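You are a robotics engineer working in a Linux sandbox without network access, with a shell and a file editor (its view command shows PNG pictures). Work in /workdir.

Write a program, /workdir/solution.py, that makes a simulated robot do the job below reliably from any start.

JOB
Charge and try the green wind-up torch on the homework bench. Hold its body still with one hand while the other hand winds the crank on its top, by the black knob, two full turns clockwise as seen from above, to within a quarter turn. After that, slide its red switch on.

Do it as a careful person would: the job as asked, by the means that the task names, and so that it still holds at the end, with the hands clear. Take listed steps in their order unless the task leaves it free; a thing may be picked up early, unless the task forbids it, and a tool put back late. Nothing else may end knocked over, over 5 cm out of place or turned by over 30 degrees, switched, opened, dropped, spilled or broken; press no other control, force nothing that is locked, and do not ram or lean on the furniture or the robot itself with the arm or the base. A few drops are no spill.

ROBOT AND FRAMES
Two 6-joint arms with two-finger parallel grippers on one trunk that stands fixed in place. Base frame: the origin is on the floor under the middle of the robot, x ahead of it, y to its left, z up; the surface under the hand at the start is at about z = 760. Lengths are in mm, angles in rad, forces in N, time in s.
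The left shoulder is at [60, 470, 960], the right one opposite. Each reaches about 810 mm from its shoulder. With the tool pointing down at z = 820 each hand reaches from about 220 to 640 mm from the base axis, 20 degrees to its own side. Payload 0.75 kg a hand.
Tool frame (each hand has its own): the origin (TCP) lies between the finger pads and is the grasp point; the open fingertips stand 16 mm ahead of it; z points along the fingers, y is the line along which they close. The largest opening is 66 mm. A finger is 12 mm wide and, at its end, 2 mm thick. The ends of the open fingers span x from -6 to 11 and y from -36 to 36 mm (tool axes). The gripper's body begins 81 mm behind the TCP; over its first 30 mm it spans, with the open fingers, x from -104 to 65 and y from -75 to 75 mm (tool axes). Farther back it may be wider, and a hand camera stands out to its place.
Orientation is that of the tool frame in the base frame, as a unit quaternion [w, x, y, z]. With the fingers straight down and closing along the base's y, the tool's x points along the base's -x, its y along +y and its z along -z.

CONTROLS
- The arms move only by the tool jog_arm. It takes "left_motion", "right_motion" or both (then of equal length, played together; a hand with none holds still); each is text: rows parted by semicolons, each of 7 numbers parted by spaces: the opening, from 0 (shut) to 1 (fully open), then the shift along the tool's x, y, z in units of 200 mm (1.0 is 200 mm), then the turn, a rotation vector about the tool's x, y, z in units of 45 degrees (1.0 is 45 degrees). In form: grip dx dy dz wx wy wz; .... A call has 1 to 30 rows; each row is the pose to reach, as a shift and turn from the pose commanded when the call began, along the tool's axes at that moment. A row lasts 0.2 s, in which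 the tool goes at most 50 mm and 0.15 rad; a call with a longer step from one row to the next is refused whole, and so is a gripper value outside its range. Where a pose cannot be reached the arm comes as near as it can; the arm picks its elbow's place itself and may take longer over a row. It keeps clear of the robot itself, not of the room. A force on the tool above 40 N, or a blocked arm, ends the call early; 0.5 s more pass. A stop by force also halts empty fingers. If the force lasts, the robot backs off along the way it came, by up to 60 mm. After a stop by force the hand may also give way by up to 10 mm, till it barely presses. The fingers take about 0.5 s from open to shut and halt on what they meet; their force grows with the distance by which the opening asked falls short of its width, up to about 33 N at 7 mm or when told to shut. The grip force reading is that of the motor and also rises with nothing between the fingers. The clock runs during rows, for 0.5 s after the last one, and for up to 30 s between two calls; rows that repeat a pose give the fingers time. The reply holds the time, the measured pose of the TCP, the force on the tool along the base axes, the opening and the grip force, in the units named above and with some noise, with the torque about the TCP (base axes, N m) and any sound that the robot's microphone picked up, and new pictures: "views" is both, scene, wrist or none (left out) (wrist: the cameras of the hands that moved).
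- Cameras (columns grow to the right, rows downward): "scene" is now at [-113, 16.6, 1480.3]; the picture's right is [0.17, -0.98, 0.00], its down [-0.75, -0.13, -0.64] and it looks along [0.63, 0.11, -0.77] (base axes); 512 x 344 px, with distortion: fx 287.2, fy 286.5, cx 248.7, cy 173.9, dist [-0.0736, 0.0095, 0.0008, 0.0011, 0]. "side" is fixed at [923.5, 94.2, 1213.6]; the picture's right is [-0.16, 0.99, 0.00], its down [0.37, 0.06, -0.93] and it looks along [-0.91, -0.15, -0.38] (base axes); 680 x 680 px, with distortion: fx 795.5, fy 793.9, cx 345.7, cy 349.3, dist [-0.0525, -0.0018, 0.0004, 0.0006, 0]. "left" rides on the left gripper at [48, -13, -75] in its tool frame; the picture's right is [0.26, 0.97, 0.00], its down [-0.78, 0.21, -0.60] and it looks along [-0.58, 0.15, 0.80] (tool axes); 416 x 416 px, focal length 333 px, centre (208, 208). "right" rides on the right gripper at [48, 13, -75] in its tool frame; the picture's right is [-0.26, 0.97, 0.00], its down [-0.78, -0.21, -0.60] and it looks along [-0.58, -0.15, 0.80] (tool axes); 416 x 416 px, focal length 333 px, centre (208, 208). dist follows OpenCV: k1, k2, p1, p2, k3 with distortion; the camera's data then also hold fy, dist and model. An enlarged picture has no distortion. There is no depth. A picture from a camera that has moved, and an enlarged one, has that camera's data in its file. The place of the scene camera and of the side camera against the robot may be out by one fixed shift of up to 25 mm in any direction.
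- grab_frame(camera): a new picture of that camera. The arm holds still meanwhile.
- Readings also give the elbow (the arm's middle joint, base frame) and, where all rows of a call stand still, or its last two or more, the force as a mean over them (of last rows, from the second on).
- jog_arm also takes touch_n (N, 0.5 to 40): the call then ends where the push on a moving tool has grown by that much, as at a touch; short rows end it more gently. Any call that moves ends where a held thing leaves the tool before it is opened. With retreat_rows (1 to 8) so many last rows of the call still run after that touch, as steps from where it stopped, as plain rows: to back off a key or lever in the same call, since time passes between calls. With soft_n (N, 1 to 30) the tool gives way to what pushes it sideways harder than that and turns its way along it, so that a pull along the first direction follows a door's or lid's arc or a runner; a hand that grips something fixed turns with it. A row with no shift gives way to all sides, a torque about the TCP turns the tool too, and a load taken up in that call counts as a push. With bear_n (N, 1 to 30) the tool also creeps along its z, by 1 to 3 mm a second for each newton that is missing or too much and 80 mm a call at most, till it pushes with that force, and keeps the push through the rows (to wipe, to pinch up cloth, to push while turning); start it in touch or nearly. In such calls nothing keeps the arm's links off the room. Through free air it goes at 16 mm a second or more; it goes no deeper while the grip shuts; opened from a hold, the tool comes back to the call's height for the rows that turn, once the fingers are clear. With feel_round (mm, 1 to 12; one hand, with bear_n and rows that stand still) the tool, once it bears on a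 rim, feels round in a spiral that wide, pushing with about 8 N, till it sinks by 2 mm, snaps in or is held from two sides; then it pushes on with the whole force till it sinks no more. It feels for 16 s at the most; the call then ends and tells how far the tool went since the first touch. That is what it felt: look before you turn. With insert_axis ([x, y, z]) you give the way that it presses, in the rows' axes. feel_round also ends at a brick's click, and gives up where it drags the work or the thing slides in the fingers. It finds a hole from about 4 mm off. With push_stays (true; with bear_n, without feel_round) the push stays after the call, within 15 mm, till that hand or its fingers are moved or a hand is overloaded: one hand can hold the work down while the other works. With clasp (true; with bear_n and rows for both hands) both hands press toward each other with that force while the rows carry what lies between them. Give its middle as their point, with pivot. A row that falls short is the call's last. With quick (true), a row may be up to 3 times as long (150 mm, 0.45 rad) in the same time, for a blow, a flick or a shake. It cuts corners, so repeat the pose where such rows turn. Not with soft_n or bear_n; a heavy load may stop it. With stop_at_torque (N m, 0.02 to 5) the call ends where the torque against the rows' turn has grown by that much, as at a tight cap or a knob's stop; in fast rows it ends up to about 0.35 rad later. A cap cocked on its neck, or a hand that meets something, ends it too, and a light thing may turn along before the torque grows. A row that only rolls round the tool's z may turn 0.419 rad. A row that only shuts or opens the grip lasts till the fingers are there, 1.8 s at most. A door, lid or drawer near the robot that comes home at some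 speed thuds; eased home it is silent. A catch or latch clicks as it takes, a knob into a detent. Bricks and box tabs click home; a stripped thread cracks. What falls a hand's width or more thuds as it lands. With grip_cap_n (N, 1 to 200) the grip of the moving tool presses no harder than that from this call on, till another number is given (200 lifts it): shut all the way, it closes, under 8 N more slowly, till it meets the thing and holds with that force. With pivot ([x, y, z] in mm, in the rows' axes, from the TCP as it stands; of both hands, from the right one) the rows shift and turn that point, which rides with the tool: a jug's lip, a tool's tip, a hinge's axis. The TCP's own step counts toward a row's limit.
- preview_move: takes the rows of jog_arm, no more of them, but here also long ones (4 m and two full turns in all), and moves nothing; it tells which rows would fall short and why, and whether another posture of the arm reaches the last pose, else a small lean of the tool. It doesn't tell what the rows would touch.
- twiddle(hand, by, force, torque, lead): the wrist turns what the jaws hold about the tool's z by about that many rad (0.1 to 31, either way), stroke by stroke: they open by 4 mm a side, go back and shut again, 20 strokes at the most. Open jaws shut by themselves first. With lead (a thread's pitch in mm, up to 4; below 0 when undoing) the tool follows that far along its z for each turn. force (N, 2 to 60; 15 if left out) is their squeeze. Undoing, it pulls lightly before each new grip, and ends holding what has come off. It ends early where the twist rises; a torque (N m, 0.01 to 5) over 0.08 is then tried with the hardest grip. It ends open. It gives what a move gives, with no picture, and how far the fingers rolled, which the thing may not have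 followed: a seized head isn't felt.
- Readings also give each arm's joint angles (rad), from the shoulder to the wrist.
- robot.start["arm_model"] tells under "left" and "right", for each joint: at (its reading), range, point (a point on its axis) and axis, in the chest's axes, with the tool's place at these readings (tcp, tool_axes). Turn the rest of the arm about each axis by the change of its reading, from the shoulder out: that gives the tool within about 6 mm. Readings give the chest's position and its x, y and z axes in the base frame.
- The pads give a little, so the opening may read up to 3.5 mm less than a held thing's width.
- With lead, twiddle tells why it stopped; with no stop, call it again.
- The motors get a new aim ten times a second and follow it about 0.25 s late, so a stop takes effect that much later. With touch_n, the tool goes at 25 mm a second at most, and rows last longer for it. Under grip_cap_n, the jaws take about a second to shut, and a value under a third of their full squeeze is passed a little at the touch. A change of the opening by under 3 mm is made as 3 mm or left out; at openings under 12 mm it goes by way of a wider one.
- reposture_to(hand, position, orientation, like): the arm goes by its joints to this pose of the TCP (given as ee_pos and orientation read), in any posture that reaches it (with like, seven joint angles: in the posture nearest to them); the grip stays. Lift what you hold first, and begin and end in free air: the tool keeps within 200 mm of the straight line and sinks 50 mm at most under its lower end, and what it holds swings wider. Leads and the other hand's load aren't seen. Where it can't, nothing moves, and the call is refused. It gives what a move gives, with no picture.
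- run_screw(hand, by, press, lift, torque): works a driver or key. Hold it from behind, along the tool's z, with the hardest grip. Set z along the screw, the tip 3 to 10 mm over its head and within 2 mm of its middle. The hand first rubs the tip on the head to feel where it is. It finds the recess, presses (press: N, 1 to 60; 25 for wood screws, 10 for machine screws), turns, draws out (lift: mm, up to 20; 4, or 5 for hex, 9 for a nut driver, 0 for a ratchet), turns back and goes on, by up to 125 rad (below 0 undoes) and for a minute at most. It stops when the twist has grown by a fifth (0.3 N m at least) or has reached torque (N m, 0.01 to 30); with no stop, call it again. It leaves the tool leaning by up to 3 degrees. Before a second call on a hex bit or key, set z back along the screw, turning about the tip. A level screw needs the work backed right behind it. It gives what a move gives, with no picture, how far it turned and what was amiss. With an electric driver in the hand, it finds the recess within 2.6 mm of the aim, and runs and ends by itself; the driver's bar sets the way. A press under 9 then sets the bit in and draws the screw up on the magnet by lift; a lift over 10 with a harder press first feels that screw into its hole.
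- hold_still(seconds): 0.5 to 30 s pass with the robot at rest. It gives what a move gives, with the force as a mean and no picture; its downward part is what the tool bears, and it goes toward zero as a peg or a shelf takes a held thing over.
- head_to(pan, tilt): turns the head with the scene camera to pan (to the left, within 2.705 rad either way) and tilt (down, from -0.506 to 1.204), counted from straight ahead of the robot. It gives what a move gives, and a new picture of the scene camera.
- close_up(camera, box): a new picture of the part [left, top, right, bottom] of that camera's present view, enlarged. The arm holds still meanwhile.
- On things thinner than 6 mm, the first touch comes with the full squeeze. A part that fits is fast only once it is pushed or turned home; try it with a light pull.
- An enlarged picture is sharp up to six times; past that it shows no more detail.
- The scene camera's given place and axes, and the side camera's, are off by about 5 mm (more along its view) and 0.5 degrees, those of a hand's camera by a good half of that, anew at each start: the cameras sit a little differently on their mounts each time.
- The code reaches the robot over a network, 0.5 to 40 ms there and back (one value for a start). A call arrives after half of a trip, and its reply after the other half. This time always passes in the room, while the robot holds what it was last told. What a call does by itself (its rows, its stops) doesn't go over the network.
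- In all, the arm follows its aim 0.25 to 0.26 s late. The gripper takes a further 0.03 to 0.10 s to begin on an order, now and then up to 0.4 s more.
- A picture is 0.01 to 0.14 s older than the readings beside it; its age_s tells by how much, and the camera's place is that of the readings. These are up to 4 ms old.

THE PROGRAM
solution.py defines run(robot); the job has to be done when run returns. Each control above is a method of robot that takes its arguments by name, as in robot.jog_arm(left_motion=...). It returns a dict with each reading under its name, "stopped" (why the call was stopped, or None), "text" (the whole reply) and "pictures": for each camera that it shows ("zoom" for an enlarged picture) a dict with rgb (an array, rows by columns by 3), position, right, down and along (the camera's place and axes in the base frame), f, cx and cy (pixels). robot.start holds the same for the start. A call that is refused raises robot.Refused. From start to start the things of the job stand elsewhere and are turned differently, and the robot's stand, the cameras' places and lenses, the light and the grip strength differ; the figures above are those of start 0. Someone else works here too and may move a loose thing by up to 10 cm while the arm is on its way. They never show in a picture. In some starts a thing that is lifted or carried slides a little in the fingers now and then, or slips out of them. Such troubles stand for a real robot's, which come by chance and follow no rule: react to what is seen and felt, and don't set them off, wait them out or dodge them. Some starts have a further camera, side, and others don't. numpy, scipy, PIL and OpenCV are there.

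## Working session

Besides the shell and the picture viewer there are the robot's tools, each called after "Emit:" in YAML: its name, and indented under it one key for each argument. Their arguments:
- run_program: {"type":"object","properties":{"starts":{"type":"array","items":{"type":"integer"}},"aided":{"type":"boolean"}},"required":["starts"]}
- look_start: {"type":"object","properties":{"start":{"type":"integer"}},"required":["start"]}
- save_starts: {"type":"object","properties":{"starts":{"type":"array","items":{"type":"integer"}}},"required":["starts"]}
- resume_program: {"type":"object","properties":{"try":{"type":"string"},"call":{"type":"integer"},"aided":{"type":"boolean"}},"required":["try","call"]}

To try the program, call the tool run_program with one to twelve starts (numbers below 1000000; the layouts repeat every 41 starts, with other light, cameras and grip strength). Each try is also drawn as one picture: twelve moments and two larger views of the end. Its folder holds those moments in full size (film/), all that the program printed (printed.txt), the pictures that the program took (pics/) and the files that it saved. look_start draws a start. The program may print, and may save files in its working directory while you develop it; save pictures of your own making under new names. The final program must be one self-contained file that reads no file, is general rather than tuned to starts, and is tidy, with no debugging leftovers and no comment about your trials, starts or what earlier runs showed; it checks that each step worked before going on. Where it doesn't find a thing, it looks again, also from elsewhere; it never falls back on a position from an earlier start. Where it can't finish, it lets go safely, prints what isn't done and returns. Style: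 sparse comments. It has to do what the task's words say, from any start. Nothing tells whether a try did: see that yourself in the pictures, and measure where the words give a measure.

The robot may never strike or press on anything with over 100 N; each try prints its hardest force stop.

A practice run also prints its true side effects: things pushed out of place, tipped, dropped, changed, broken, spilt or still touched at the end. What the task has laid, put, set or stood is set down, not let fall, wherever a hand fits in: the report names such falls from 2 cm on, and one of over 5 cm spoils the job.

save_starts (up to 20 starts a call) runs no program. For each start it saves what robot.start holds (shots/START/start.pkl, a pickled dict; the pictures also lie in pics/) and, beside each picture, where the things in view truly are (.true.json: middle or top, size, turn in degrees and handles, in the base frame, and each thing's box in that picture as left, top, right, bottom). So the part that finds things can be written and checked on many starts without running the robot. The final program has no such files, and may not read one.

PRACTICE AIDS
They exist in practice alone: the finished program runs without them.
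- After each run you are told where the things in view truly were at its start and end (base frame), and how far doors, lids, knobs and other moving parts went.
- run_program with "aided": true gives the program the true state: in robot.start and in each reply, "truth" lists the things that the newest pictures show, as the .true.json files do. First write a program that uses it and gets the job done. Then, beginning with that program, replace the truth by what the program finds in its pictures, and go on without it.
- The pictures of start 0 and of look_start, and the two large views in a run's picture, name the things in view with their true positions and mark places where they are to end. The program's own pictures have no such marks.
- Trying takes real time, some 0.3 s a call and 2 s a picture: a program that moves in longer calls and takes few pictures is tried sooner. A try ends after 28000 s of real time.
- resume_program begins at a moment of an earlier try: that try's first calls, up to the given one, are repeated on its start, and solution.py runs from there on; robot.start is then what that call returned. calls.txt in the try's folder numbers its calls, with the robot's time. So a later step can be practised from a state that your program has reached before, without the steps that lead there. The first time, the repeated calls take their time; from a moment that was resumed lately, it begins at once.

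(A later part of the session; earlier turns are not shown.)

Emit:
run_program:
  starts: [5,1,10,16,23,31,0,2]
  aided: true

```text
start 5: the program ran to its end; ended at 398 s after 322 calls; force stops 1, the hardest at 40 N; side effects: torch was pushed out of place; picture: runs/039_start5/film.png
truly, at the start (base frame, mm): wind-up torch middle [379.0, -461.0, 782.0], turned -39.0 degrees; torch crank middle [394.0, -503.0, 823.0], turned to 0.0 degrees (shut 0.0, open 360.0); wind-up torch switch middle [342.0, -437.0, 811.0], slid to 0.0 (shut 0.0, open 14.0); rubber stamp middle [371.0, -569.0, 794.0], turned -130.0 degrees; reading award middle [127.0, -552.0, 760.0], its own corners [[2.0, -578.0, 760.0], [110.0, -679.0, 760.0], [253.0, -525.0, 760.0], [145.0, -424.0, 760.0]], 100% lying open
truly, at the end (base frame, mm): wind-up torch middle [468.0, -133.0, 782.0], turned 108.0 degrees; torch crank middle [479.0, -95.0, 823.0], turned to 733.5 degrees (shut 0.0, open 360.0); wind-up torch switch middle [481.0, -160.0, 811.0], slid to 14.0 (shut 0.0, open 14.0); rubber stamp middle [371.0, -569.0, 794.0], turned -130.0 degrees; reading award middle [127.0, -552.0, 760.0], its own corners [[2.0, -578.0, 760.0], [110.0, -679.0, 760.0], [253.0, -525.0, 760.0], [145.0, -424.0, 760.0]], 100% lying open; red ink pad middle [421.0, -640.0, 766.0], turned -135.0 degrees
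truly, parts that move: torch crank turns from 0 (shut) to 360 (open) degrees: 0 at the start, -0.1 to 733.5 on the way, 733.5 at the end; wind-up torch switch slides from 0 (shut) to 14 (open) mm: 0 at the start, 0 to 14 on the way, 14 at the end; bench right drawer slides from 0 (shut) to 328 (open) mm: 0 at the start, 0 to 0 on the way, 0 at the end; label maker power key slides from 0 (shut) to 2 (open) mm: -0 at the start, -0 to -0 on the way, -0 at the end; label maker delete key slides from 0 (shut) to 2 (open) mm: -0 at the start, -0 to -0 on the way, -0 at the end; label maker u key slides from 0 (shut) to 2 (open) mm: -0 at the start, -0 to -0 on the way, -0 at the end; label maker print key slides from 0 (shut) to 2 (open) mm: -0 at the start, -0 to -0 on the way, -0 at the end; label maker z key slides from 0 (shut) to 2 (open) mm: -0 at the start, -0 to -0 on the way, -0 at the end
21 !! NOSIGHT

start 1: the program ran to its end; ended at 347 s after 275 calls; force stops 0; side effects: none; picture: runs/039_start1/film.png
truly, at the start (base frame, mm): wind-up torch middle [436.0, 60.0, 782.0], turned 81.0 degrees; torch crank middle [465.0, 94.0, 823.0], turned to 0.0 degrees (shut 0.0, open 360.0); wind-up torch switch middle [433.0, 16.0, 811.0], slid to 0.0 (shut 0.0, open 14.0); battery tester key middle [555.0, 323.0, 779.0], slid to -0.0 (shut 0.0, open 2.0); reading award middle [380.0, -350.0, 760.0], its own corners [[310.0, -458.0, 760.0], [458.0, -452.0, 760.0], [450.0, -243.0, 760.0], [302.0, -248.0, 760.0]], 100% lying open; rubber stamp middle [565.0, -190.0, 794.0], turned -85.0 degrees; sums worksheet middle [630.0, 150.0, 760.0], its own corners [[525.0, 224.0, 760.0], [525.0, 76.0, 760.0], [735.0, 76.0, 760.0], [735.0, 224.0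, 760.0]], 100% lying open; battery tester middle [575.0, 355.0, 775.0], turned -90.0 degrees
truly, at the end (base frame, mm): wind-up torch middle [367.0, 87.0, 782.0], turned 91.0 degrees; torch crank middle [389.0, 121.0, 823.0], turned to 730.7 degrees (shut 0.0, open 360.0); wind-up torch switch middle [371.0, 57.0, 811.0], slid to 14.0 (shut 0.0, open 14.0); reading award middle [380.0, -350.0, 760.0], its own corners [[310.0, -458.0, 760.0], [458.0, -452.0, 760.0], [450.0, -243.0, 760.0], [302.0, -248.0, 760.0]], 100% lying open; battery tester key middle [555.0, 323.0, 779.0], slid to -0.0 (shut 0.0, open 2.0); calculator plus key middle [558.0, 478.0, 776.0], slid to -0.0 (shut 0.0, open 2.0); big pink eraser middle [565.0, -485.0, 769.0], turned -82.0 degrees; battery tester middle [575.0, 355.0, 775.0], turned -90.0 degrees; calculator equals key middle [557.0, 504.0, 776.0], slid to -0.0 (shut 0.0, open 2.0); calculator zero key middle [556.0, 530.0, 776.0], slid to -0.0 (shut 0.0, open 2.0); calculator minus key middle [584.0, 479.0, 776.0], slid to -0.0 (shut 0.0, open 2.0); calculator three key middle [583.0, 505.0, 776.0], slid to -0.0 (shut 0.0, open 2.0); calculator clear key middle [554.0, 556.0, 776.0], slid to -0.0 (shut 0.0, open 2.0); hundreds rod bottom bead middle [545.0, -605.0, 781.0], slid to -0.0 (shut 0.0, open 23.0); rubber stamp middle [565.0, -190.0, 794.0], turned -85.0 degrees; reading log pad middle [620.0, -345.0, 764.0], turned -92.0 degrees
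truly, parts that move: torch crank turns from 0 (shut) to 360 (open) degrees: 0 at the start, -0.1 to 730.7 on the way, 730.7 at the end; wind-up torch switch slides from 0 (shut) to 14 (open) mm: 0 at the start, 0 to 14 on the way, 14 at the end; battery tester key slides from 0 (shut) to 2 (open) mm: -0 at the start, -0 to -0 on the way, -0 at the end; calculator plus key slides from 0 (shut) to 2 (open) mm: -0 at the start, -0 to -0 on the way, -0 at the end; calculator equals key slides from 0 (shut) to 2 (open) mm: -0 at the start, -0 to -0 on the way, -0 at the end; calculator zero key slides from 0 (shut) to 2 (open) mm: -0 at the start, -0 to -0 on the way, -0 at the end; calculator minus key slides from 0 (shut) to 2 (open) mm: -0 at the start, -0 to -0 on the way, -0 at the end; calculator clear key slides from 0 (shut) to 2 (open) mm: -0 at the start, -0 to -0 on the way, -0 at the end
18 !! NOSIGHT

start 10: the program ran to its end; ended at 350 s after 284 calls; force stops 0; side effects: none; picture: runs/039_start10/film.png
truly, at the start (base frame, mm): wind-up torch middle [431.0, 159.0, 782.0], turned 34.0 degrees; torch crank middle [476.0, 161.0, 823.0], turned to 0.0 degrees (shut 0.0, open 360.0); wind-up torch switch middle [397.0, 132.0, 811.0], slid to 0.0 (shut 0.0, open 14.0); reading award middle [480.0, -350.0, 760.0], its own corners [[410.0, -458.0, 760.0], [558.0, -452.0, 760.0], [550.0, -243.0, 760.0], [402.0, -248.0, 760.0]], 100% lying open; rubber stamp middle [665.0, -190.0, 794.0], turned -85.0 degrees
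truly, at the end (base frame, mm): wind-up torch middle [453.0, 38.0, 782.0], turned -92.0 degrees; torch crank middle [428.0, 4.0, 823.0], turned to 727.9 degrees (shut 0.0, open 360.0); wind-up torch switch middle [450.0, 68.0, 811.0], slid to 14.0 (shut 0.0, open 14.0); reading award middle [480.0, -350.0, 760.0], its own corners [[410.0, -458.0, 760.0], [558.0, -452.0, 760.0], [550.0, -243.0, 760.0], [402.0, -248.0, 760.0]], 100% lying open
truly, parts that move: torch crank turns from 0 (shut) to 360 (open) degrees: 0 at the start, -0.1 to 728 on the way, 727.9 at the end; wind-up torch switch slides from 0 (shut) to 14 (open) mm: 0 at the start, 0 to 14 on the way, 14 at the end; bench left drawer slides from 0 (shut) to 328 (open) mm: 0 at the start, 0 to 0 on the way, 0 at the end; battery tester key slides from 0 (shut) to 2 (open) mm: -0 at the start, -0 to -0 on the way, -0 at the end; calculator plus key slides from 0 (shut) to 2 (open) mm: -0 at the start, -0 to -0 on the way, -0 at the end; calculator minus key slides from 0 (shut) to 2 (open) mm: -0 at the start, -0 to -0 on the way, -0 at the end; calculator equals key slides from 0 (shut) to 2 (open) mm: -0 at the start, -0 to -0 on the way, -0 at the end; calculator times key slides from 0 (shut) to 2 (open) mm: -0 at the start, -0 to -0 on the way, -0 at the end

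start 16: the program ran to its end; ended at 412 s after 322 calls; force stops 0; side effects: none; picture: runs/039_start16/film.png
truly, at the start (base frame, mm): wind-up torch middle [513.0, -25.0, 782.0], turned -39.0 degrees; torch crank middle [529.0, -67.0, 823.0], turned to 0.0 degrees (shut 0.0, open 360.0); wind-up torch switch middle [477.0, 0.0, 811.0], slid to 0.0 (shut 0.0, open 14.0); reading award middle [480.0, -350.0, 760.0], its own corners [[410.0, -458.0, 760.0], [558.0, -452.0, 760.0], [550.0, -243.0, 760.0], [402.0, -248.0, 760.0]], 100% lying open
truly, at the end (base frame, mm): wind-up torch middle [465.0, -6.0, 782.0], turned 89.0 degrees; torch crank middle [488.0, 27.0, 823.0], turned to 732.2 degrees (shut 0.0, open 360.0); wind-up torch switch middle [469.0, -35.0, 811.0], slid to 14.0 (shut 0.0, open 14.0); reading award middle [480.0, -350.0, 760.0], its own corners [[410.0, -458.0, 760.0], [558.0, -452.0, 760.0], [550.0, -243.0, 760.0], [402.0, -248.0, 760.0]], 100% lying open
truly, parts that move: torch crank turns from 0 (shut) to 360 (open) degrees: 0 at the start, -0.4 to 732.2 on the way, 732.2 at the end; wind-up torch switch slides from 0 (shut) to 14 (open) mm: 0 at the start, 0 to 14 on the way, 14 at the end; battery tester key slides from 0 (shut) to 2 (open) mm: -0 at the start, -0 to -0 on the way, -0 at the end; bench left drawer slides from 0 (shut) to 328 (open) mm: 0 at the start, 0 to 0 on the way, 0 at the end; bench right drawer slides from 0 (shut) to 328 (open) mm: 0 at the start, 0 to 0 on the way, 0 at the end; label maker power key slides from 0 (shut) to 2 (open) mm: -0 at the start, -0 to -0 on the way, -0 at the end; label maker s key slides from 0 (shut) to 2 (open) mm: -0 at the start, -0 to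 -0 on the way, -0 at the end
24 !! NOSIGHT
88 !! NOSIGHT

start 23: the program ran to its end; ended at 390 s after 341 calls; force stops 0; side effects: none; picture: runs/039_start23/film.png
truly, at the start (base frame, mm): wind-up torch middle [508.0, -29.0, 782.0], turned -101.0 degrees; torch crank middle [477.0, -62.0, 823.0], turned to 0.0 degrees (shut 0.0, open 360.0); wind-up torch switch middle [512.0, 15.0, 811.0], slid to 0.0 (shut 0.0, open 14.0)
truly, at the end (base frame, mm): wind-up torch middle [503.0, 27.0, 782.0], turned -97.0 degrees; torch crank middle [476.0, -3.0, 823.0], turned to 732.0 degrees (shut 0.0, open 360.0); wind-up torch switch middle [502.0, 57.0, 811.0], slid to 14.0 (shut 0.0, open 14.0); reading award middle [530.0, -450.0, 760.0], its own corners [[460.0, -558.0, 760.0], [608.0, -552.0, 760.0], [600.0, -343.0, 760.0], [452.0, -348.0, 760.0]], 100% lying open
truly, parts that move: torch crank turns from 0 (shut) to 360 (open) degrees: 0 at the start, 0 to 732.1 on the way, 732 at the end; wind-up torch switch slides from 0 (shut) to 14 (open) mm: 0 at the start, 0 to 14 on the way, 14 at the end; battery tester key slides from 0 (shut) to 2 (open) mm: -0 at the start, -0 to -0 on the way, -0 at the end; bench left drawer slides from 0 (shut) to 328 (open) mm: 0 at the start, 0 to 0 on the way, 0 at the end; bench right drawer slides from 0 (shut) to 328 (open) mm: 0 at the start, 0 to 0 on the way, 0 at the end; calculator plus key slides from 0 (shut) to 2 (open) mm: -0 at the start, -0 to -0 on the way, -0 at the end; calculator minus key slides from 0 (shut) to 2 (open) mm: -0 at the start, -0 to -0 on the way, -0 at the end; calculator equals key slides from 0 (shut) to 2 (open) mm: -0 at the start, -0 to -0 on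 the way, -0 at the end

start 31: the program ran to its end; ended at 376 s after 286 calls; force stops 0; side effects: none; picture: runs/039_start31/film.png
truly, at the start (base frame, mm): wind-up torch middle [525.0, -27.0, 782.0], turned -15.0 degrees; torch crank middle [556.0, -59.0, 823.0], turned to 0.0 degrees (shut 0.0, open 360.0); wind-up torch switch middle [482.0, -19.0, 811.0], slid to 0.0 (shut 0.0, open 14.0); reading award middle [480.0, -400.0, 760.0], its own corners [[410.0, -508.0, 760.0], [558.0, -502.0, 760.0], [550.0, -292.0, 760.0], [402.0, -298.0, 760.0]], 100% lying open; rubber stamp middle [665.0, -240.0, 794.0], turned -85.0 degrees; reading log pad middle [720.0, -395.0, 764.0], turned -92.0 degrees; red ink pad middle [750.0, -255.0, 766.0], turned -90.0 degrees; bench right drawer middle [573.0, -404.0, 647.0], slid to 0.0 (shut 0.0, open 328.0); battery tester key middle [655.0, 273.0, 779.0], slid to -0.0 (shut 0.0, open 2.0); big pink eraser middle [665.0, -535.0, 769.0], turned -82.0 degrees
truly, at the end (base frame, mm): wind-up torch middle [486.0, 46.0, 782.0], turned -92.0 degrees; torch crank middle [462.0, 12.0, 823.0], turned to 729.5 degrees (shut 0.0, open 360.0); wind-up torch switch middle [483.0, 76.0, 811.0], slid to 14.0 (shut 0.0, open 14.0); reading award middle [480.0, -400.0, 760.0], its own corners [[410.0, -508.0, 760.0], [558.0, -502.0, 760.0], [550.0, -292.0, 760.0], [402.0, -298.0, 760.0]], 100% lying open
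truly, parts that move: torch crank turns from 0 (shut) to 360 (open) degrees: 0 at the start, -0.3 to 729.5 on the way, 729.5 at the end; wind-up torch switch slides from 0 (shut) to 14 (open) mm: 0 at the start, 0 to 14 on the way, 14 at the end; bench right drawer slides from 0 (shut) to 328 (open) mm: 0 at the start, 0 to 0 on the way, 0 at the end; battery tester key slides from 0 (shut) to 2 (open) mm: -0 at the start, -0 to -0 on the way, -0 at the end; bench left drawer slides from 0 (shut) to 328 (open) mm: 0 at the start, 0 to 0 on the way, 0 at the end; label maker power key slides from 0 (shut) to 2 (open) mm: -0 at the start, -0 to -0 on the way, -0 at the end
331 !! NOSIGHT

start 0: the program ran to its end; ended at 318 s after 244 calls; force stops 0; side effects: none; picture: runs/039_start0/film.png
truly, at the start (base frame, mm): wind-up torch middle [385.0, -29.0, 782.0], turned -162.0 degrees; torch crank middle [341.0, -19.0, 823.0], turned to -0.0 degrees (shut 0.0, open 360.0); wind-up torch switch middle [425.0, -12.0, 811.0], slid to 0.0 (shut 0.0, open 14.0); reading award middle [430.0, -300.0, 760.0], its own corners [[360.0, -408.0, 760.0], [508.0, -402.0, 760.0], [500.0, -192.0, 760.0], [352.0, -198.0, 760.0]], 100% lying open; rubber stamp middle [615.0, -140.0, 794.0], turned -85.0 degrees
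truly, at the end (base frame, mm): wind-up torch middle [405.0, -57.0, 782.0], turned -90.0 degrees; torch crank middle [382.0, -91.0, 823.0], turned to 731.9 degrees (shut 0.0, open 360.0); wind-up torch switch middle [400.0, -28.0, 811.0], slid to 14.0 (shut 0.0, open 14.0); reading award middle [430.0, -300.0, 760.0], its own corners [[360.0, -408.0, 760.0], [508.0, -402.0, 760.0], [500.0, -192.0, 760.0], [352.0, -198.0, 760.0]], 100% lying open; battery tester key middle [605.0, 373.0, 779.0], slid to -0.0 (shut 0.0, open 2.0); battery tester middle [625.0, 405.0, 775.0], turned -90.0 degrees; big pink eraser middle [615.0, -435.0, 769.0], turned -82.0 degrees; calculator plus key middle [608.0, 528.0, 776.0], slid to -0.0 (shut 0.0, open 2.0)
truly, parts that move: torch crank turns from 0 (shut) to 360 (open) degrees: -0 at the start, -1.7 to 731.9 on the way, 731.9 at the end; wind-up torch switch slides from 0 (shut) to 14 (open) mm: 0 at the start, 0 to 14 on the way, 14 at the end; battery tester key slides from 0 (shut) to 2 (open) mm: -0 at the start, -0 to -0 on the way, -0 at the end; bench right drawer slides from 0 (shut) to 328 (open) mm: 0 at the start, 0 to 0 on the way, 0 at the end; bench left drawer slides from 0 (shut) to 328 (open) mm: 0 at the start, 0 to 0 on the way, 0 at the end; label maker power key slides from 0 (shut) to 2 (open) mm: -0 at the start, -0 to -0 on the way, -0 at the end; label maker delete key slides from 0 (shut) to 2 (open) mm: -0 at the start, -0 to -0 on the way, -0 at the end; hundreds rod bottom bead slides from 0 (shut) to 23 (open) mm: -0 at the start, -0 to -0 on the way, -0 at the end

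start 2: the program ran to its end; ended at 332 s after 261 calls; force stops 0; side effects: none; picture: runs/039_start2/film.png
truly, at the start (base frame, mm): wind-up torch middle [525.0, -38.0, 782.0], turned -118.0 degrees; torch crank middle [486.0, -61.0, 823.0], turned to 0.0 degrees (shut 0.0, open 360.0); wind-up torch switch middle [542.0, 3.0, 811.0], slid to 0.0 (shut 0.0, open 14.0); reading award middle [380.0, -350.0, 760.0], its own corners [[310.0, -458.0, 760.0], [458.0, -452.0, 760.0], [450.0, -242.0, 760.0], [302.0, -248.0, 760.0]], 100% lying open; rubber stamp middle [565.0, -190.0, 794.0], turned -85.0 degrees
truly, at the end (base frame, mm): wind-up torch middle [432.0, -36.0, 782.0], turned -92.0 degrees; torch crank middle [409.0, -68.0, 823.0], turned to 733.3 degrees (shut 0.0, open 360.0); wind-up torch switch middle [430.0, -6.0, 811.0], slid to 14.0 (shut 0.0, open 14.0); reading award middle [380.0, -350.0, 760.0], its own corners [[310.0, -458.0, 760.0], [458.0, -452.0, 760.0], [450.0, -242.0, 760.0], [302.0, -248.0, 760.0]], 100% lying open; battery tester key middle [555.0, 323.0, 779.0], slid to -0.0 (shut 0.0, open 2.0); calculator plus key middle [558.0, 478.0, 776.0], slid to -0.0 (shut 0.0, open 2.0); battery tester middle [575.0, 355.0, 775.0], turned -90.0 degrees; calculator equals key middle [557.0, 504.0, 776.0], slid to -0.0 (shut 0.0, open 2.0); big pink eraser middle [565.0, -485.0, 769.0], turned -82.0 degrees; calculator zero key middle [555.0, 530.0, 776.0], slid to -0.0 (shut 0.0, open 2.0); calculator minus key middle [584.0, 479.0, 776.0], slid to -0.0 (shut 0.0, open 2.0); calculator clear key middle [554.0, 556.0, 776.0], slid to -0.0 (shut 0.0, open 2.0); calculator three key middle [583.0, 505.0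, 776.0], slid to -0.0 (shut 0.0, open 2.0); calculator two key middle [581.0, 531.0, 776.0], slid to -0.0 (shut 0.0, open 2.0); rubber stamp middle [565.0, -190.0, 794.0], turned -85.0 degrees; hundreds rod bottom bead middle [545.0, -605.0, 781.0], slid to -0.0 (shut 0.0, open 23.0)
truly, parts that move: torch crank turns from 0 (shut) to 360 (open) degrees: 0 at the start, 0 to 733.3 on the way, 733.3 at the end; wind-up torch switch slides from 0 (shut) to 14 (open) mm: 0 at the start, 0 to 14 on the way, 14 at the end; battery tester key slides from 0 (shut) to 2 (open) mm: -0 at the start, -0 to -0 on the way, -0 at the end; calculator plus key slides from 0 (shut) to 2 (open) mm: -0 at the start, -0 to -0 on the way, -0 at the end; calculator equals key slides from 0 (shut) to 2 (open) mm: -0 at the start, -0 to -0 on the way, -0 at the end; calculator zero key slides from 0 (shut) to 2 (open) mm: -0 at the start, -0 to -0 on the way, -0 at the end; calculator minus key slides from 0 (shut) to 2 (open) mm: -0 at the start, -0 to -0 on the way, -0 at the end; calculator clear key slides from 0 (shut) to 2 (open) mm: -0 at the start, -0 to -0 on the way, -0 at the end
```

```bash
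cd /workdir && python3 dev/sum.py runs/039_* && grep -n -E '^(>>|!!)|SUNK| T \[' runs/039_start5/log.txt | cut -c1-230 | sed -n 1,90p
```

```text
039_start0 sur carr winr sur swil pusl |  win d4 y1 z1 t0 swi d1 y0 z1 t0 | Fmax 32 stops 0 sunk 0.1 strokes 14 f 4 sw 3
039_start1 sur NOSIGHT sur carl winl sur swir pusr |  win d3 y1 z1 t0 swi d3 y1 z0 t0 | Fmax 37 stops 0 sunk 0.3 strokes 17 f 7 sw 3
039_start10 sur carl winr sur swil pusl |  win d4 y1 z1 t0 swi d1 y0 z0 t0 | Fmax 31 stops 0 sunk 0.7 strokes 19 f 7 sw 9
039_start16 sur NOSIGHT sur carl carr NOSIGHT winl sur swir pusr |  win d2 y2 z1 t1 swi d0 y0 z0 t0 | Fmax 40 stops 0 sunk 0.1 strokes 18 f 9 sw 9
039_start2 sur carr winr sur swil pusl |  win d4 y2 z1 t0 swi d0 y0 z0 t0 | Fmax 36 stops 0 sunk 0.0 strokes 17 f 10 sw 9
039_start23 sur carr winr sur swil pusl |  win d4 y2 z1 t0 swi d1 y0 z0 t0 | Fmax 34 stops 0 sunk 0.0 strokes 26 f 10 sw 9
039_start31 sur carl winr sur NOSIGHT sur carl swil pusl |  win d5 y3 z1 t0 swi d0 y0 z0 t0 | Fmax 29 stops 0 sunk 0.6 strokes 15 f 6 sw 6
039_start5 sur NOSIGHT sur carr winr sur carr swir pusr pusr pusr |  win d3 y2 z1 t0 swi d3 y2 z3 t2 | Fmax 34 stops 2 sunk 0.3 strokes 14 f 5 sw 21
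1:  l t=2.4 rows=9 tool=[ 298.8  380.6 1083.7] lag=[ 1 16 -8  7  5  5] F=[12.3, -2.6, 8.6] gap=66.0/0.0   T [379.0, -461.0, 782.0] yaw -39.0 tilt 0 crank 0.0 sw 0.0
2:>> survey
3:>> let_go
4:>> release left
5:>> release right
7:>> inspect right [-11.  -0.  32.]/180/0
8:  r t=7.8 rows=11 tool=[ 339.8 -417.1  891.9] lag=[  5  -9 -12   4  12  -3] F=[0.7, 0.9, 7.4] gap=66.0/0.1   T [379.0, -461.0, 782.0] yaw -39.0 tilt 0 crank 0.0 sw 0.0
9:  r t=8.9 rows=2 tool=[ 331.7 -407.7  894. ] lag=[ 2 18 -6 -2  5  8] F=[11.6, 2.4, -1.9] gap=66.0/0.1   T [379.0, -461.0, 782.0] yaw -39.0 tilt 0 crank 0.0 sw 0.0
10:  r t=9.8 rows=2 tool=[ 339.4 -416.3  891.5] lag=[  1 -10   9  12   0  -8] F=[-11.8, -1.1, -1.6] gap=66.0/0.1   T [379.0, -461.0, 782.0] yaw -39.0 tilt 0 crank 0.0 sw 0.0
14:>> grasp right [-11.  -0.  32.]/180/0
15:  r t=11.8 rows=5 tool=[ 374.8 -458.   872.4] lag=[ 4 -9  7  8 11 -1] F=[-12.4, 0.5, 1.3] gap=66.0/0.0   T [379.0, -461.0, 782.0] yaw -39.0 tilt 0 crank 0.0 sw -0.0
18:  r t=12.9 rows=2 tool=[ 371.9 -459.8  871.1] lag=[ 2 20 -6  5 -1 -2] F=[13.6, 1.9, -5.4] gap=66.0/0.1   T [461.0, -487.0, 782.0] yaw -42.0 tilt 0 crank -0.1 sw -0.0
19:  r t=14.2 rows=4 tool=[ 372.8 -460.6  831. ] lag=[ -3 -13  -6  18   8 -13] F=[2.3, -0.1, 6.3] gap=66.0/0.0   T [461.0, -487.0, 782.0] yaw -42.0 tilt 0 crank -0.1 sw -0.0
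21:!! NOSIGHT
22:>> release right
23:  r t=15.5 rows=3 tool=[ 371.4 -459.4  868.4] lag=[ 0 22 11  7 -4  0] F=[-1.1, -1.1, -10.4] gap=66.0/0.1   T [461.0, -487.0, 782.0] yaw -42.0 tilt 0 crank -0.1 sw -0.0
24:>> survey
25:>> let_go
26:>> release left
27:>> release right
28:  r t=16.5 rows=2 tool=[ 371.7 -459.3  889.5] lag=[ 0 24 10  7 -5  2] F=[-0.6, -0.3, -10.0] gap=66.0/0.1   T [461.0, -487.0, 782.0] yaw -42.0 tilt 0 crank -0.1 sw -0.0
29:  r t=18.8 rows=9 tool=[ 299.9 -382.6 1080.7] lag=[ -9  14  17   2 -11   4] F=[1.1, -0.6, -8.5] gap=66.0/0.0   T [461.0, -487.0, 782.0] yaw -42.0 tilt 0 crank -0.1 sw -0.0
31:>> inspect right [-11.  -0.  32.]/180/0
32:  r t=23.6 rows=10 tool=[ 427.3 -443.9  889.1] lag=[ 4 -4 -6  5  1 -8] F=[1.3, 1.8, 5.0] gap=66.0/0.1   T [461.0, -487.0, 782.0] yaw -42.0 tilt 0 crank -0.1 sw -0.0
33:  r t=24.5 rows=2 tool=[ 422.3 -434.2  888.2] lag=[ -2  32 -11   2   4   3] F=[16.3, 0.6, -1.8] gap=66.0/0.1   T [461.0, -487.0, 782.0] yaw -42.0 tilt 0 crank -0.1 sw -0.0
34:  r t=25.4 rows=2 tool=[ 428.6 -446.4  886.8] lag=[ 0 -1  2  8  0 -5] F=[-13.6, 0.1, -1.5] gap=66.0/0.0   T [461.0, -487.0, 782.0] yaw -42.0 tilt 0 crank -0.1 sw -0.0
38:>> grasp right [-11.  -0.  32.]/180/0
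39:  r t=27.2 rows=4 tool=[ 453.  -482.3  871.5] lag=[ 3 -4 10  8  5  8] F=[-13.1, -0.2, 1.6] gap=66.0/0.1   T [461.0, -487.0, 782.0] yaw -42.0 tilt 0 crank -0.1 sw -0.0
42:  r t=28.3 rows=2 tool=[ 455.1 -485.1  872. ] lag=[ 5 -3  9  2  2 -2] F=[-13.5, 1.2, 1.5] gap=66.0/0.1   T [461.0, -487.0, 782.0] yaw -42.0 tilt 0 crank -0.1 sw -0.0
43:  r t=29.6 rows=4 tool=[ 452.6 -485.9  830.8] lag=[ 1 -8 -8 11  7 -8] F=[4.4, 0.9, 6.1] gap=66.0/0.0   T [461.0, -487.0, 782.0] yaw -42.0 tilt 0 crank -0.1 sw -0.0
46:  r t=31.4 rows=5 tool=[ 451.9 -484.3  791.8] lag=[ -2 -10  -3  13   5  -7] F=[3.0, -0.5, 4.9] gap=66.0/0.2   T [461.0, -487.0, 782.0] yaw -42.0 tilt 0 crank -0.1 sw -0.0
47:  r t=32.9 rows=3 tool=[ 451.  -484.   790.1] lag=[-1 -7 -1 12  3 -6] F=[0.2, -2.0, 6.1] gap=54.8/21.6   T [460.0, -487.0, 783.0] yaw -42.0 tilt 0 crank -0.1 sw -0.0
48:>> carry right [ 470. -135.  760.]/-70/0
51:  r t=34.8 rows=6 tool=[ 451.1 -483.2  819.7] lag=[ 1 41  6  2  1  2] F=[-0.6, -0.2, -13.6] gap=54.8/20.6   T [460.0, -486.0, 813.0] yaw -41.0 tilt 0 crank -0.1 sw 0.0
53:    SUNK 0
54:  r t=37.3 rows=9 tool=[ 454.5 -374.3  802.8] lag=[-1  3  5  3  0  0] F=[-15.4, -3.7, -0.1] gap=54.8/21.3   T [461.0, -378.0, 796.0] yaw -52.0 tilt 1 crank -0.1 sw 0.0
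56:    SUNK 0.024826312418750905
57:  r t=39.9 rows=9 tool=[ 459.5 -268.3  803.3] lag=[-7  3  2  4  6 -9] F=[-13.9, -9.2, -0.1] gap=54.8/20.9   T [465.0, -274.0, 797.0] yaw -61.0 tilt 1 crank -0.1 sw 0.0
59:    SUNK 0.0824226173794171
60:  r t=42.4 rows=9 tool=[ 464.6 -169.6  802.2] lag=[-6  5 -1  1  8 -4] F=[-16.4, -13.3, -0.7] gap=54.8/21.1   T [468.0, -176.0, 797.0] yaw -70.0 tilt 2 crank -0.1 sw 0.0
62:    SUNK 0
63:  r t=43.9 rows=4 tool=[ 466.  -126.   800.1] lag=[ -5   4   8  -1   0 -10] F=[-18.3, -16.7, -1.5] gap=54.8/20.7   T [469.0, -132.0, 795.0] yaw -73.0 tilt 2 crank -0.1 sw 0.0
65:    SUNK 0.3395760454864637
66:  r t=45.2 rows=3 tool=[ 466.9 -124.2  787.4] lag=[ -3  -5 -20  -4  17  11] F=[3.7, 1.5, 11.1] gap=54.8/20.7   T [469.0, -131.0, 783.0] yaw -74.0 tilt 0 crank -0.1 sw 0.0
67:>> release right
68:  r t=46.0 rows=1 tool=[ 467.2 -125.1  788.1] lag=[ 3 10  3 -2  6 -2] F=[-11.8, -9.0, -1.4] gap=54.8/22.0   T [470.0, -131.0, 783.0] yaw -74.0 tilt 0 crank -0.1 sw 0.0
69:  r t=47.3 rows=3 tool=[ 467.7 -125.3  788.2] lag=[ 3 10  1 -4  7  7] F=[-7.0, -5.9, -0.1] gap=65.7/0.0   T [470.0, -132.0, 782.0] yaw -74.0 tilt 0 crank -0.1 sw 0.0
70:  r t=48.8 rows=5 tool=[ 469.2 -124.4  821.8] lag=[ 1 45 -1 -1 -3  1] F=[2.9, 3.5, -7.8] gap=65.7/0.1   T [470.0, -132.0, 782.0] yaw -74.0 tilt 0 crank -0.1 sw 0.0
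71:  r t=50.2 rows=4 tool=[ 467.9 -125.1  870.4] lag=[ 2 42  3  1  0  1] F=[-2.5, -0.7, -8.2] gap=65.7/0.1   T [470.0, -132.0, 782.0] yaw -74.0 tilt 0 crank -0.1 sw 0.0
72:  r t=51.3 rows=2 tool=[ 468.4 -125.3  889.7] lag=[ 1 45 -1  1  4  0] F=[-1.0, -1.4, -8.3] gap=65.7/0.2   T [470.0, -132.0, 782.0] yaw -74.0 tilt 0 crank -0.1 sw 0.0
73:  r t=55.6 rows=19 tool=[ 299.9 -380.8 1088.5] lag=[ -2  20 -10   4  -3   2] F=[11.5, 5.5, 5.8] gap=65.7/0.1   T [470.0, -132.0, 782.0] yaw -74.0 tilt 0 crank -0.1 sw 0.0
74:>> inspect left [-45.5  -0.   27.1]/0/40
75:  l t=60.9 rows=24 tool=[448.3 -73.4 878.9] lag=[ 4  3  4 18  7  3] F=[-11.7, 14.4, 2.3] gap=66.0/0.1   T [470.0, -132.0, 782.0] yaw -74.0 tilt 0 crank -0.1 sw 0.0
76:  l t=61.8 rows=2 tool=[461.2 -59.5 875.2] lag=[  0  49 -14  11   9   4] F=[18.5, -19.7, -4.3] gap=66.0/0.0   T [470.0, -132.0, 782.0] yaw -74.0 tilt 0 crank -0.1 sw 0.0
77:  l t=62.7 rows=2 tool=[449.7 -71.7 868.9] lag=[  2   6   1  30   2 -19] F=[-16.2, 19.0, 1.4] gap=66.0/0.1   T [470.0, -132.0, 782.0] yaw -74.0 tilt 0 crank -0.1 sw 0.0
81:>> grasp left [-45.5  -0.   27.1]/0/40
82:  l t=63.8 rows=2 tool=[459.1 -85.3 867. ] lag=[ -2  -3   8  10  -2 -10] F=[-18.6, 18.3, 2.5] gap=66.0/0.1   T [470.0, -132.0, 782.0] yaw -74.0 tilt 0 crank -0.1 sw 0.0
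85:  l t=65.0 rows=2 tool=[461.3 -85.2 866.2] lag=[-1 40 -8  5 10 -8] F=[18.8, -22.2, -4.0] gap=66.0/0.1   T [470.0, -132.0, 782.0] yaw -74.0 tilt 0 crank -0.1 sw 0.0
86:  l t=66.3 rows=4 tool=[464.  -85.8 825.6] lag=[ -1  -3 -10  13   9 -16] F=[2.3, -2.7, 5.3] gap=66.0/0.0   T [470.0, -132.0, 782.0] yaw -74.0 tilt 0 crank -0.1 sw 0.0
89:  l t=67.4 rows=2 tool=[463.3 -83.9 826.6] lag=[ 3 -7  9 10  1 -8] F=[-17.8, 20.8, 2.6] gap=66.0/0.0   T [470.0, -132.0, 782.0] yaw -74.0 tilt 0 crank -0.1 sw 0.0
90:  l t=68.9 rows=5 tool=[461.6 -85.4 787.2] lag=[  1  -7   9  14  11 -12] F=[-16.6, 17.8, 6.4] gap=66.0/0.0   T [470.0, -132.0, 782.0] yaw -74.0 tilt 0 crank -0.1 sw 0.0
91:  l t=70.2 rows=3 tool=[462.9 -86.3 787.4] lag=[  1  -5   6  10   4 -14] F=[-4.6, 6.2, 4.4] gap=54.8/21.4   T [470.0, -133.0, 783.0] yaw -73.0 tilt 0 crank -0.1 sw 0.0
94:  l t=71.5 rows=3 tool=[463.4 -84.4 785.9] lag=[  2 -61 -20 -23 -26  12] F=[16.4, -18.6, 18.5] gap=54.8/20.9   T [470.0, -132.0, 782.0] yaw -73.0 tilt 0 crank -0.1 sw 0.0
95:>> wind right
96:>> inspect right [71.5 -0.  47.1]/-180/40
97:  r t=75.5 rows=17 tool=[ 499.6 -221.4  901. ] lag=[ 2  1 -2 -4 11 -4] F=[-17.6, -5.0, 1.3] gap=65.7/0.0   T [470.0, -132.0, 782.0] yaw -73.0 tilt 0 crank -0.1 sw 0.0
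98:  r t=76.5 rows=2 tool=[ 494.1 -214.3  910.8] lag=[-4 35 -2 -6  3  3] F=[21.1, 4.7, -2.5] gap=65.7/0.1   T [470.0, -132.0, 782.0] yaw -73.0 tilt 0 crank -0.1 sw -0.0
99:  r t=77.3 rows=2 tool=[ 497.5 -226.6  892.4] lag=[ 1 -6 16 -1 -6 -1] F=[-18.6, -3.9, -0.6] gap=65.7/0.2   T [470.0, -132.0, 782.0] yaw -73.0 tilt 0 crank -0.1 sw 0.0
103:>> rehearse right
104:  r t=79.3 rows=6 tool=[ 516.5 -184.8  888.3] lag=[ -5  36  -9  -2  10 -10] F=[17.5, 6.0, -5.2] gap=65.7/0.1   T [469.0, -132.0, 782.0] yaw -73.0 tilt 0 crank -0.1 sw 0.0
107:  r t=81.4 rows=7 tool=[ 522.3 -159.6  887.7] lag=[-2 -5  9  0 -7  7] F=[-21.2, -8.2, 0.2] gap=65.7/0.1   T [469.0, -132.0, 782.0] yaw -73.0 tilt 0 crank -0.1 sw 0.0
110:  r t=83.5 rows=7 tool=[ 459.3 -150.9  886.3] lag=[ -4  36 -12 -11   8   0] F=[15.6, 6.6, -5.4] gap=65.7/0.2   T [469.0, -132.0, 782.0] yaw -73.0 tilt 0 crank -0.1 sw 0.0
113:  r t=86.4 rows=11 tool=[ 456.8 -181.   885.8] lag=[-2 -4  9  2 -6  3] F=[-18.9, -7.9, 0.4] gap=65.7/0.0   T [469.0, -132.0, 782.0] yaw -73.0 tilt 0 crank -0.1 sw 0.0
117:  r t=87.4 rows=1 tool=[ 456.6 -178.4  887.3] lag=[  4  -1   0 -10   2   5] F=[-15.8, -5.4, 0.8] gap=65.7/0.1   T [469.0, -132.0, 782.0] yaw -73.0 tilt 0 crank -0.1 sw 0.0
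120:  r t=88.5 rows=1 tool=[ 457.8 -179.5  881.7] lag=[  3  -1 -13  -6   7   1] F=[3.7, 2.3, 4.7] gap=65.7/0.3   T [469.0, -132.0, 782.0] yaw -73.0 tilt 0 crank -0.1 sw 0.0
121:  r t=90.2 rows=6 tool=[ 455.9 -178.7  842.2] lag=[-2 -8 -2  1  0  6] F=[2.9, 1.3, 5.3] gap=65.7/0.0   T [469.0, -132.0, 782.0] yaw -73.0 tilt 0 crank -0.1 sw 0.0
122:  r t=90.9 rows=1 tool=[ 455.6 -178.4  842.2] lag=[ 1 13  0 -2  0  3] F=[-2.6, -1.7, -1.4] gap=65.7/0.1   T [469.0, -132.0, 782.0] yaw -73.0 tilt 0 crank -0.1 sw 0.0
123:  l t=90.9 rows=1 tool=[462.6 -83.6 785.6] lag=[  1 -60 -17 -11 -17   1] F=[11.0, -11.5, 21.4] gap=54.8/20.7   T [469.0, -132.0, 782.0] yaw -73.0 tilt 0 crank -0.1 sw 0.0
124:  r t=92.4 rows=3 tool=[ 455.6 -178.4  842.2] lag=[ 1 13  1 -1 -1  5] F=[2.8, 0.5, -0.7] gap=14.9/21.0   T [469.0, -132.0, 782.0] yaw -73.0 tilt 0 crank 0.0 sw 0.0
125:  r t=95.3 rows=6 tool=[ 458.2 -145.6  842.1] lag=[ -1  40  -3 -14  11  -7] F=[12.9, 4.7, -9.6] gap=14.9/20.6   T [469.0, -131.0, 783.0] yaw -73.0 tilt 0 crank 59.6 sw 0.0
126:  l t=95.3 rows=6 tool=[462.6 -83.6 785.6] lag=[ 16 -60 -19   0 -19 -16] F=[-9.5, 14.6, 22.3] gap=54.8/20.5   T [469.0, -131.0, 783.0] yaw -73.0 tilt 0 crank 59.6 sw 0.0
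127:    LABOUR f=4.0 err [-1.5  0.2  1. ] torch [ 474.2 -127.6] -73.9 crank 1  T [469.0, -131.0, 783.0] yaw -73.0 tilt 0 crank 59.6 sw 0.0
128:  r t=96.0 rows=1 tool=[ 458.  -145.4  842.1] lag=[ 3 12  2  0 -6  4] F=[0.9, 2.9, -1.8] gap=14.9/21.4   T [469.0, -131.0, 783.0] yaw -73.0 tilt 0 crank 60.1 sw 0.0
129:  l t=96.0 rows=1 tool=[462.5 -83.6 785.5] lag=[  1 -59 -22  -1 -11 -10] F=[-12.3, 12.5, 21.7] gap=54.8/20.9   T [469.0, -131.0, 783.0] yaw -73.0 tilt 0 crank 60.1 sw 0.0
130:  r t=97.3 rows=3 tool=[ 457.8 -145.2  842.3] lag=[ 2 13 -1 -2  1  4] F=[-1.0, 1.0, -1.0] gap=50.2/0.1   T [469.0, -131.0, 782.0] yaw -73.0 tilt 0 crank 60.1 sw 0.0
131:  r t=99.5 rows=8 tool=[ 465.8 -146.1  840.1] lag=[-5  0  0  4  1 13] F=[-19.2, -8.8, 2.5] gap=50.2/0.1   T [469.0, -131.0, 782.0] yaw -73.0 tilt 0 crank 60.1 sw 0.0
134:  r t=100.5 rows=1 tool=[ 464.  -145.6  840.3] lag=[-4  1 -1  3  2  1] F=[-20.3, -9.8, 2.7] gap=50.2/0.0   T [469.0, -131.0, 782.0] yaw -74.0 tilt 0 crank 60.1 sw 0.0
135:  r t=101.3 rows=1 tool=[ 464.4 -145.6  840.3] lag=[ 0 19 -5 -4  2  9] F=[1.3, 1.0, -1.3] gap=50.2/0.0   T [469.0, -131.0, 782.0] yaw -74.0 tilt 0 crank 60.1 sw 0.0
136:  l t=101.3 rows=1 tool=[462.6 -83.7 785.3] lag=[  2 -58 -23 -11 -10   0] F=[6.5, -6.0, 20.9] gap=54.8/20.3   T [469.0, -131.0, 782.0] yaw -74.0 tilt 0 crank 60.1 sw 0.0
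137:  r t=102.6 rows=3 tool=[ 464.4 -145.6  840.3] lag=[-1 19 -4 -2  1  6] F=[1.9, 1.1, -0.2] gap=14.9/21.7   T [469.0, -131.0, 782.0] yaw -74.0 tilt 0 crank 60.4 sw 0.0
```

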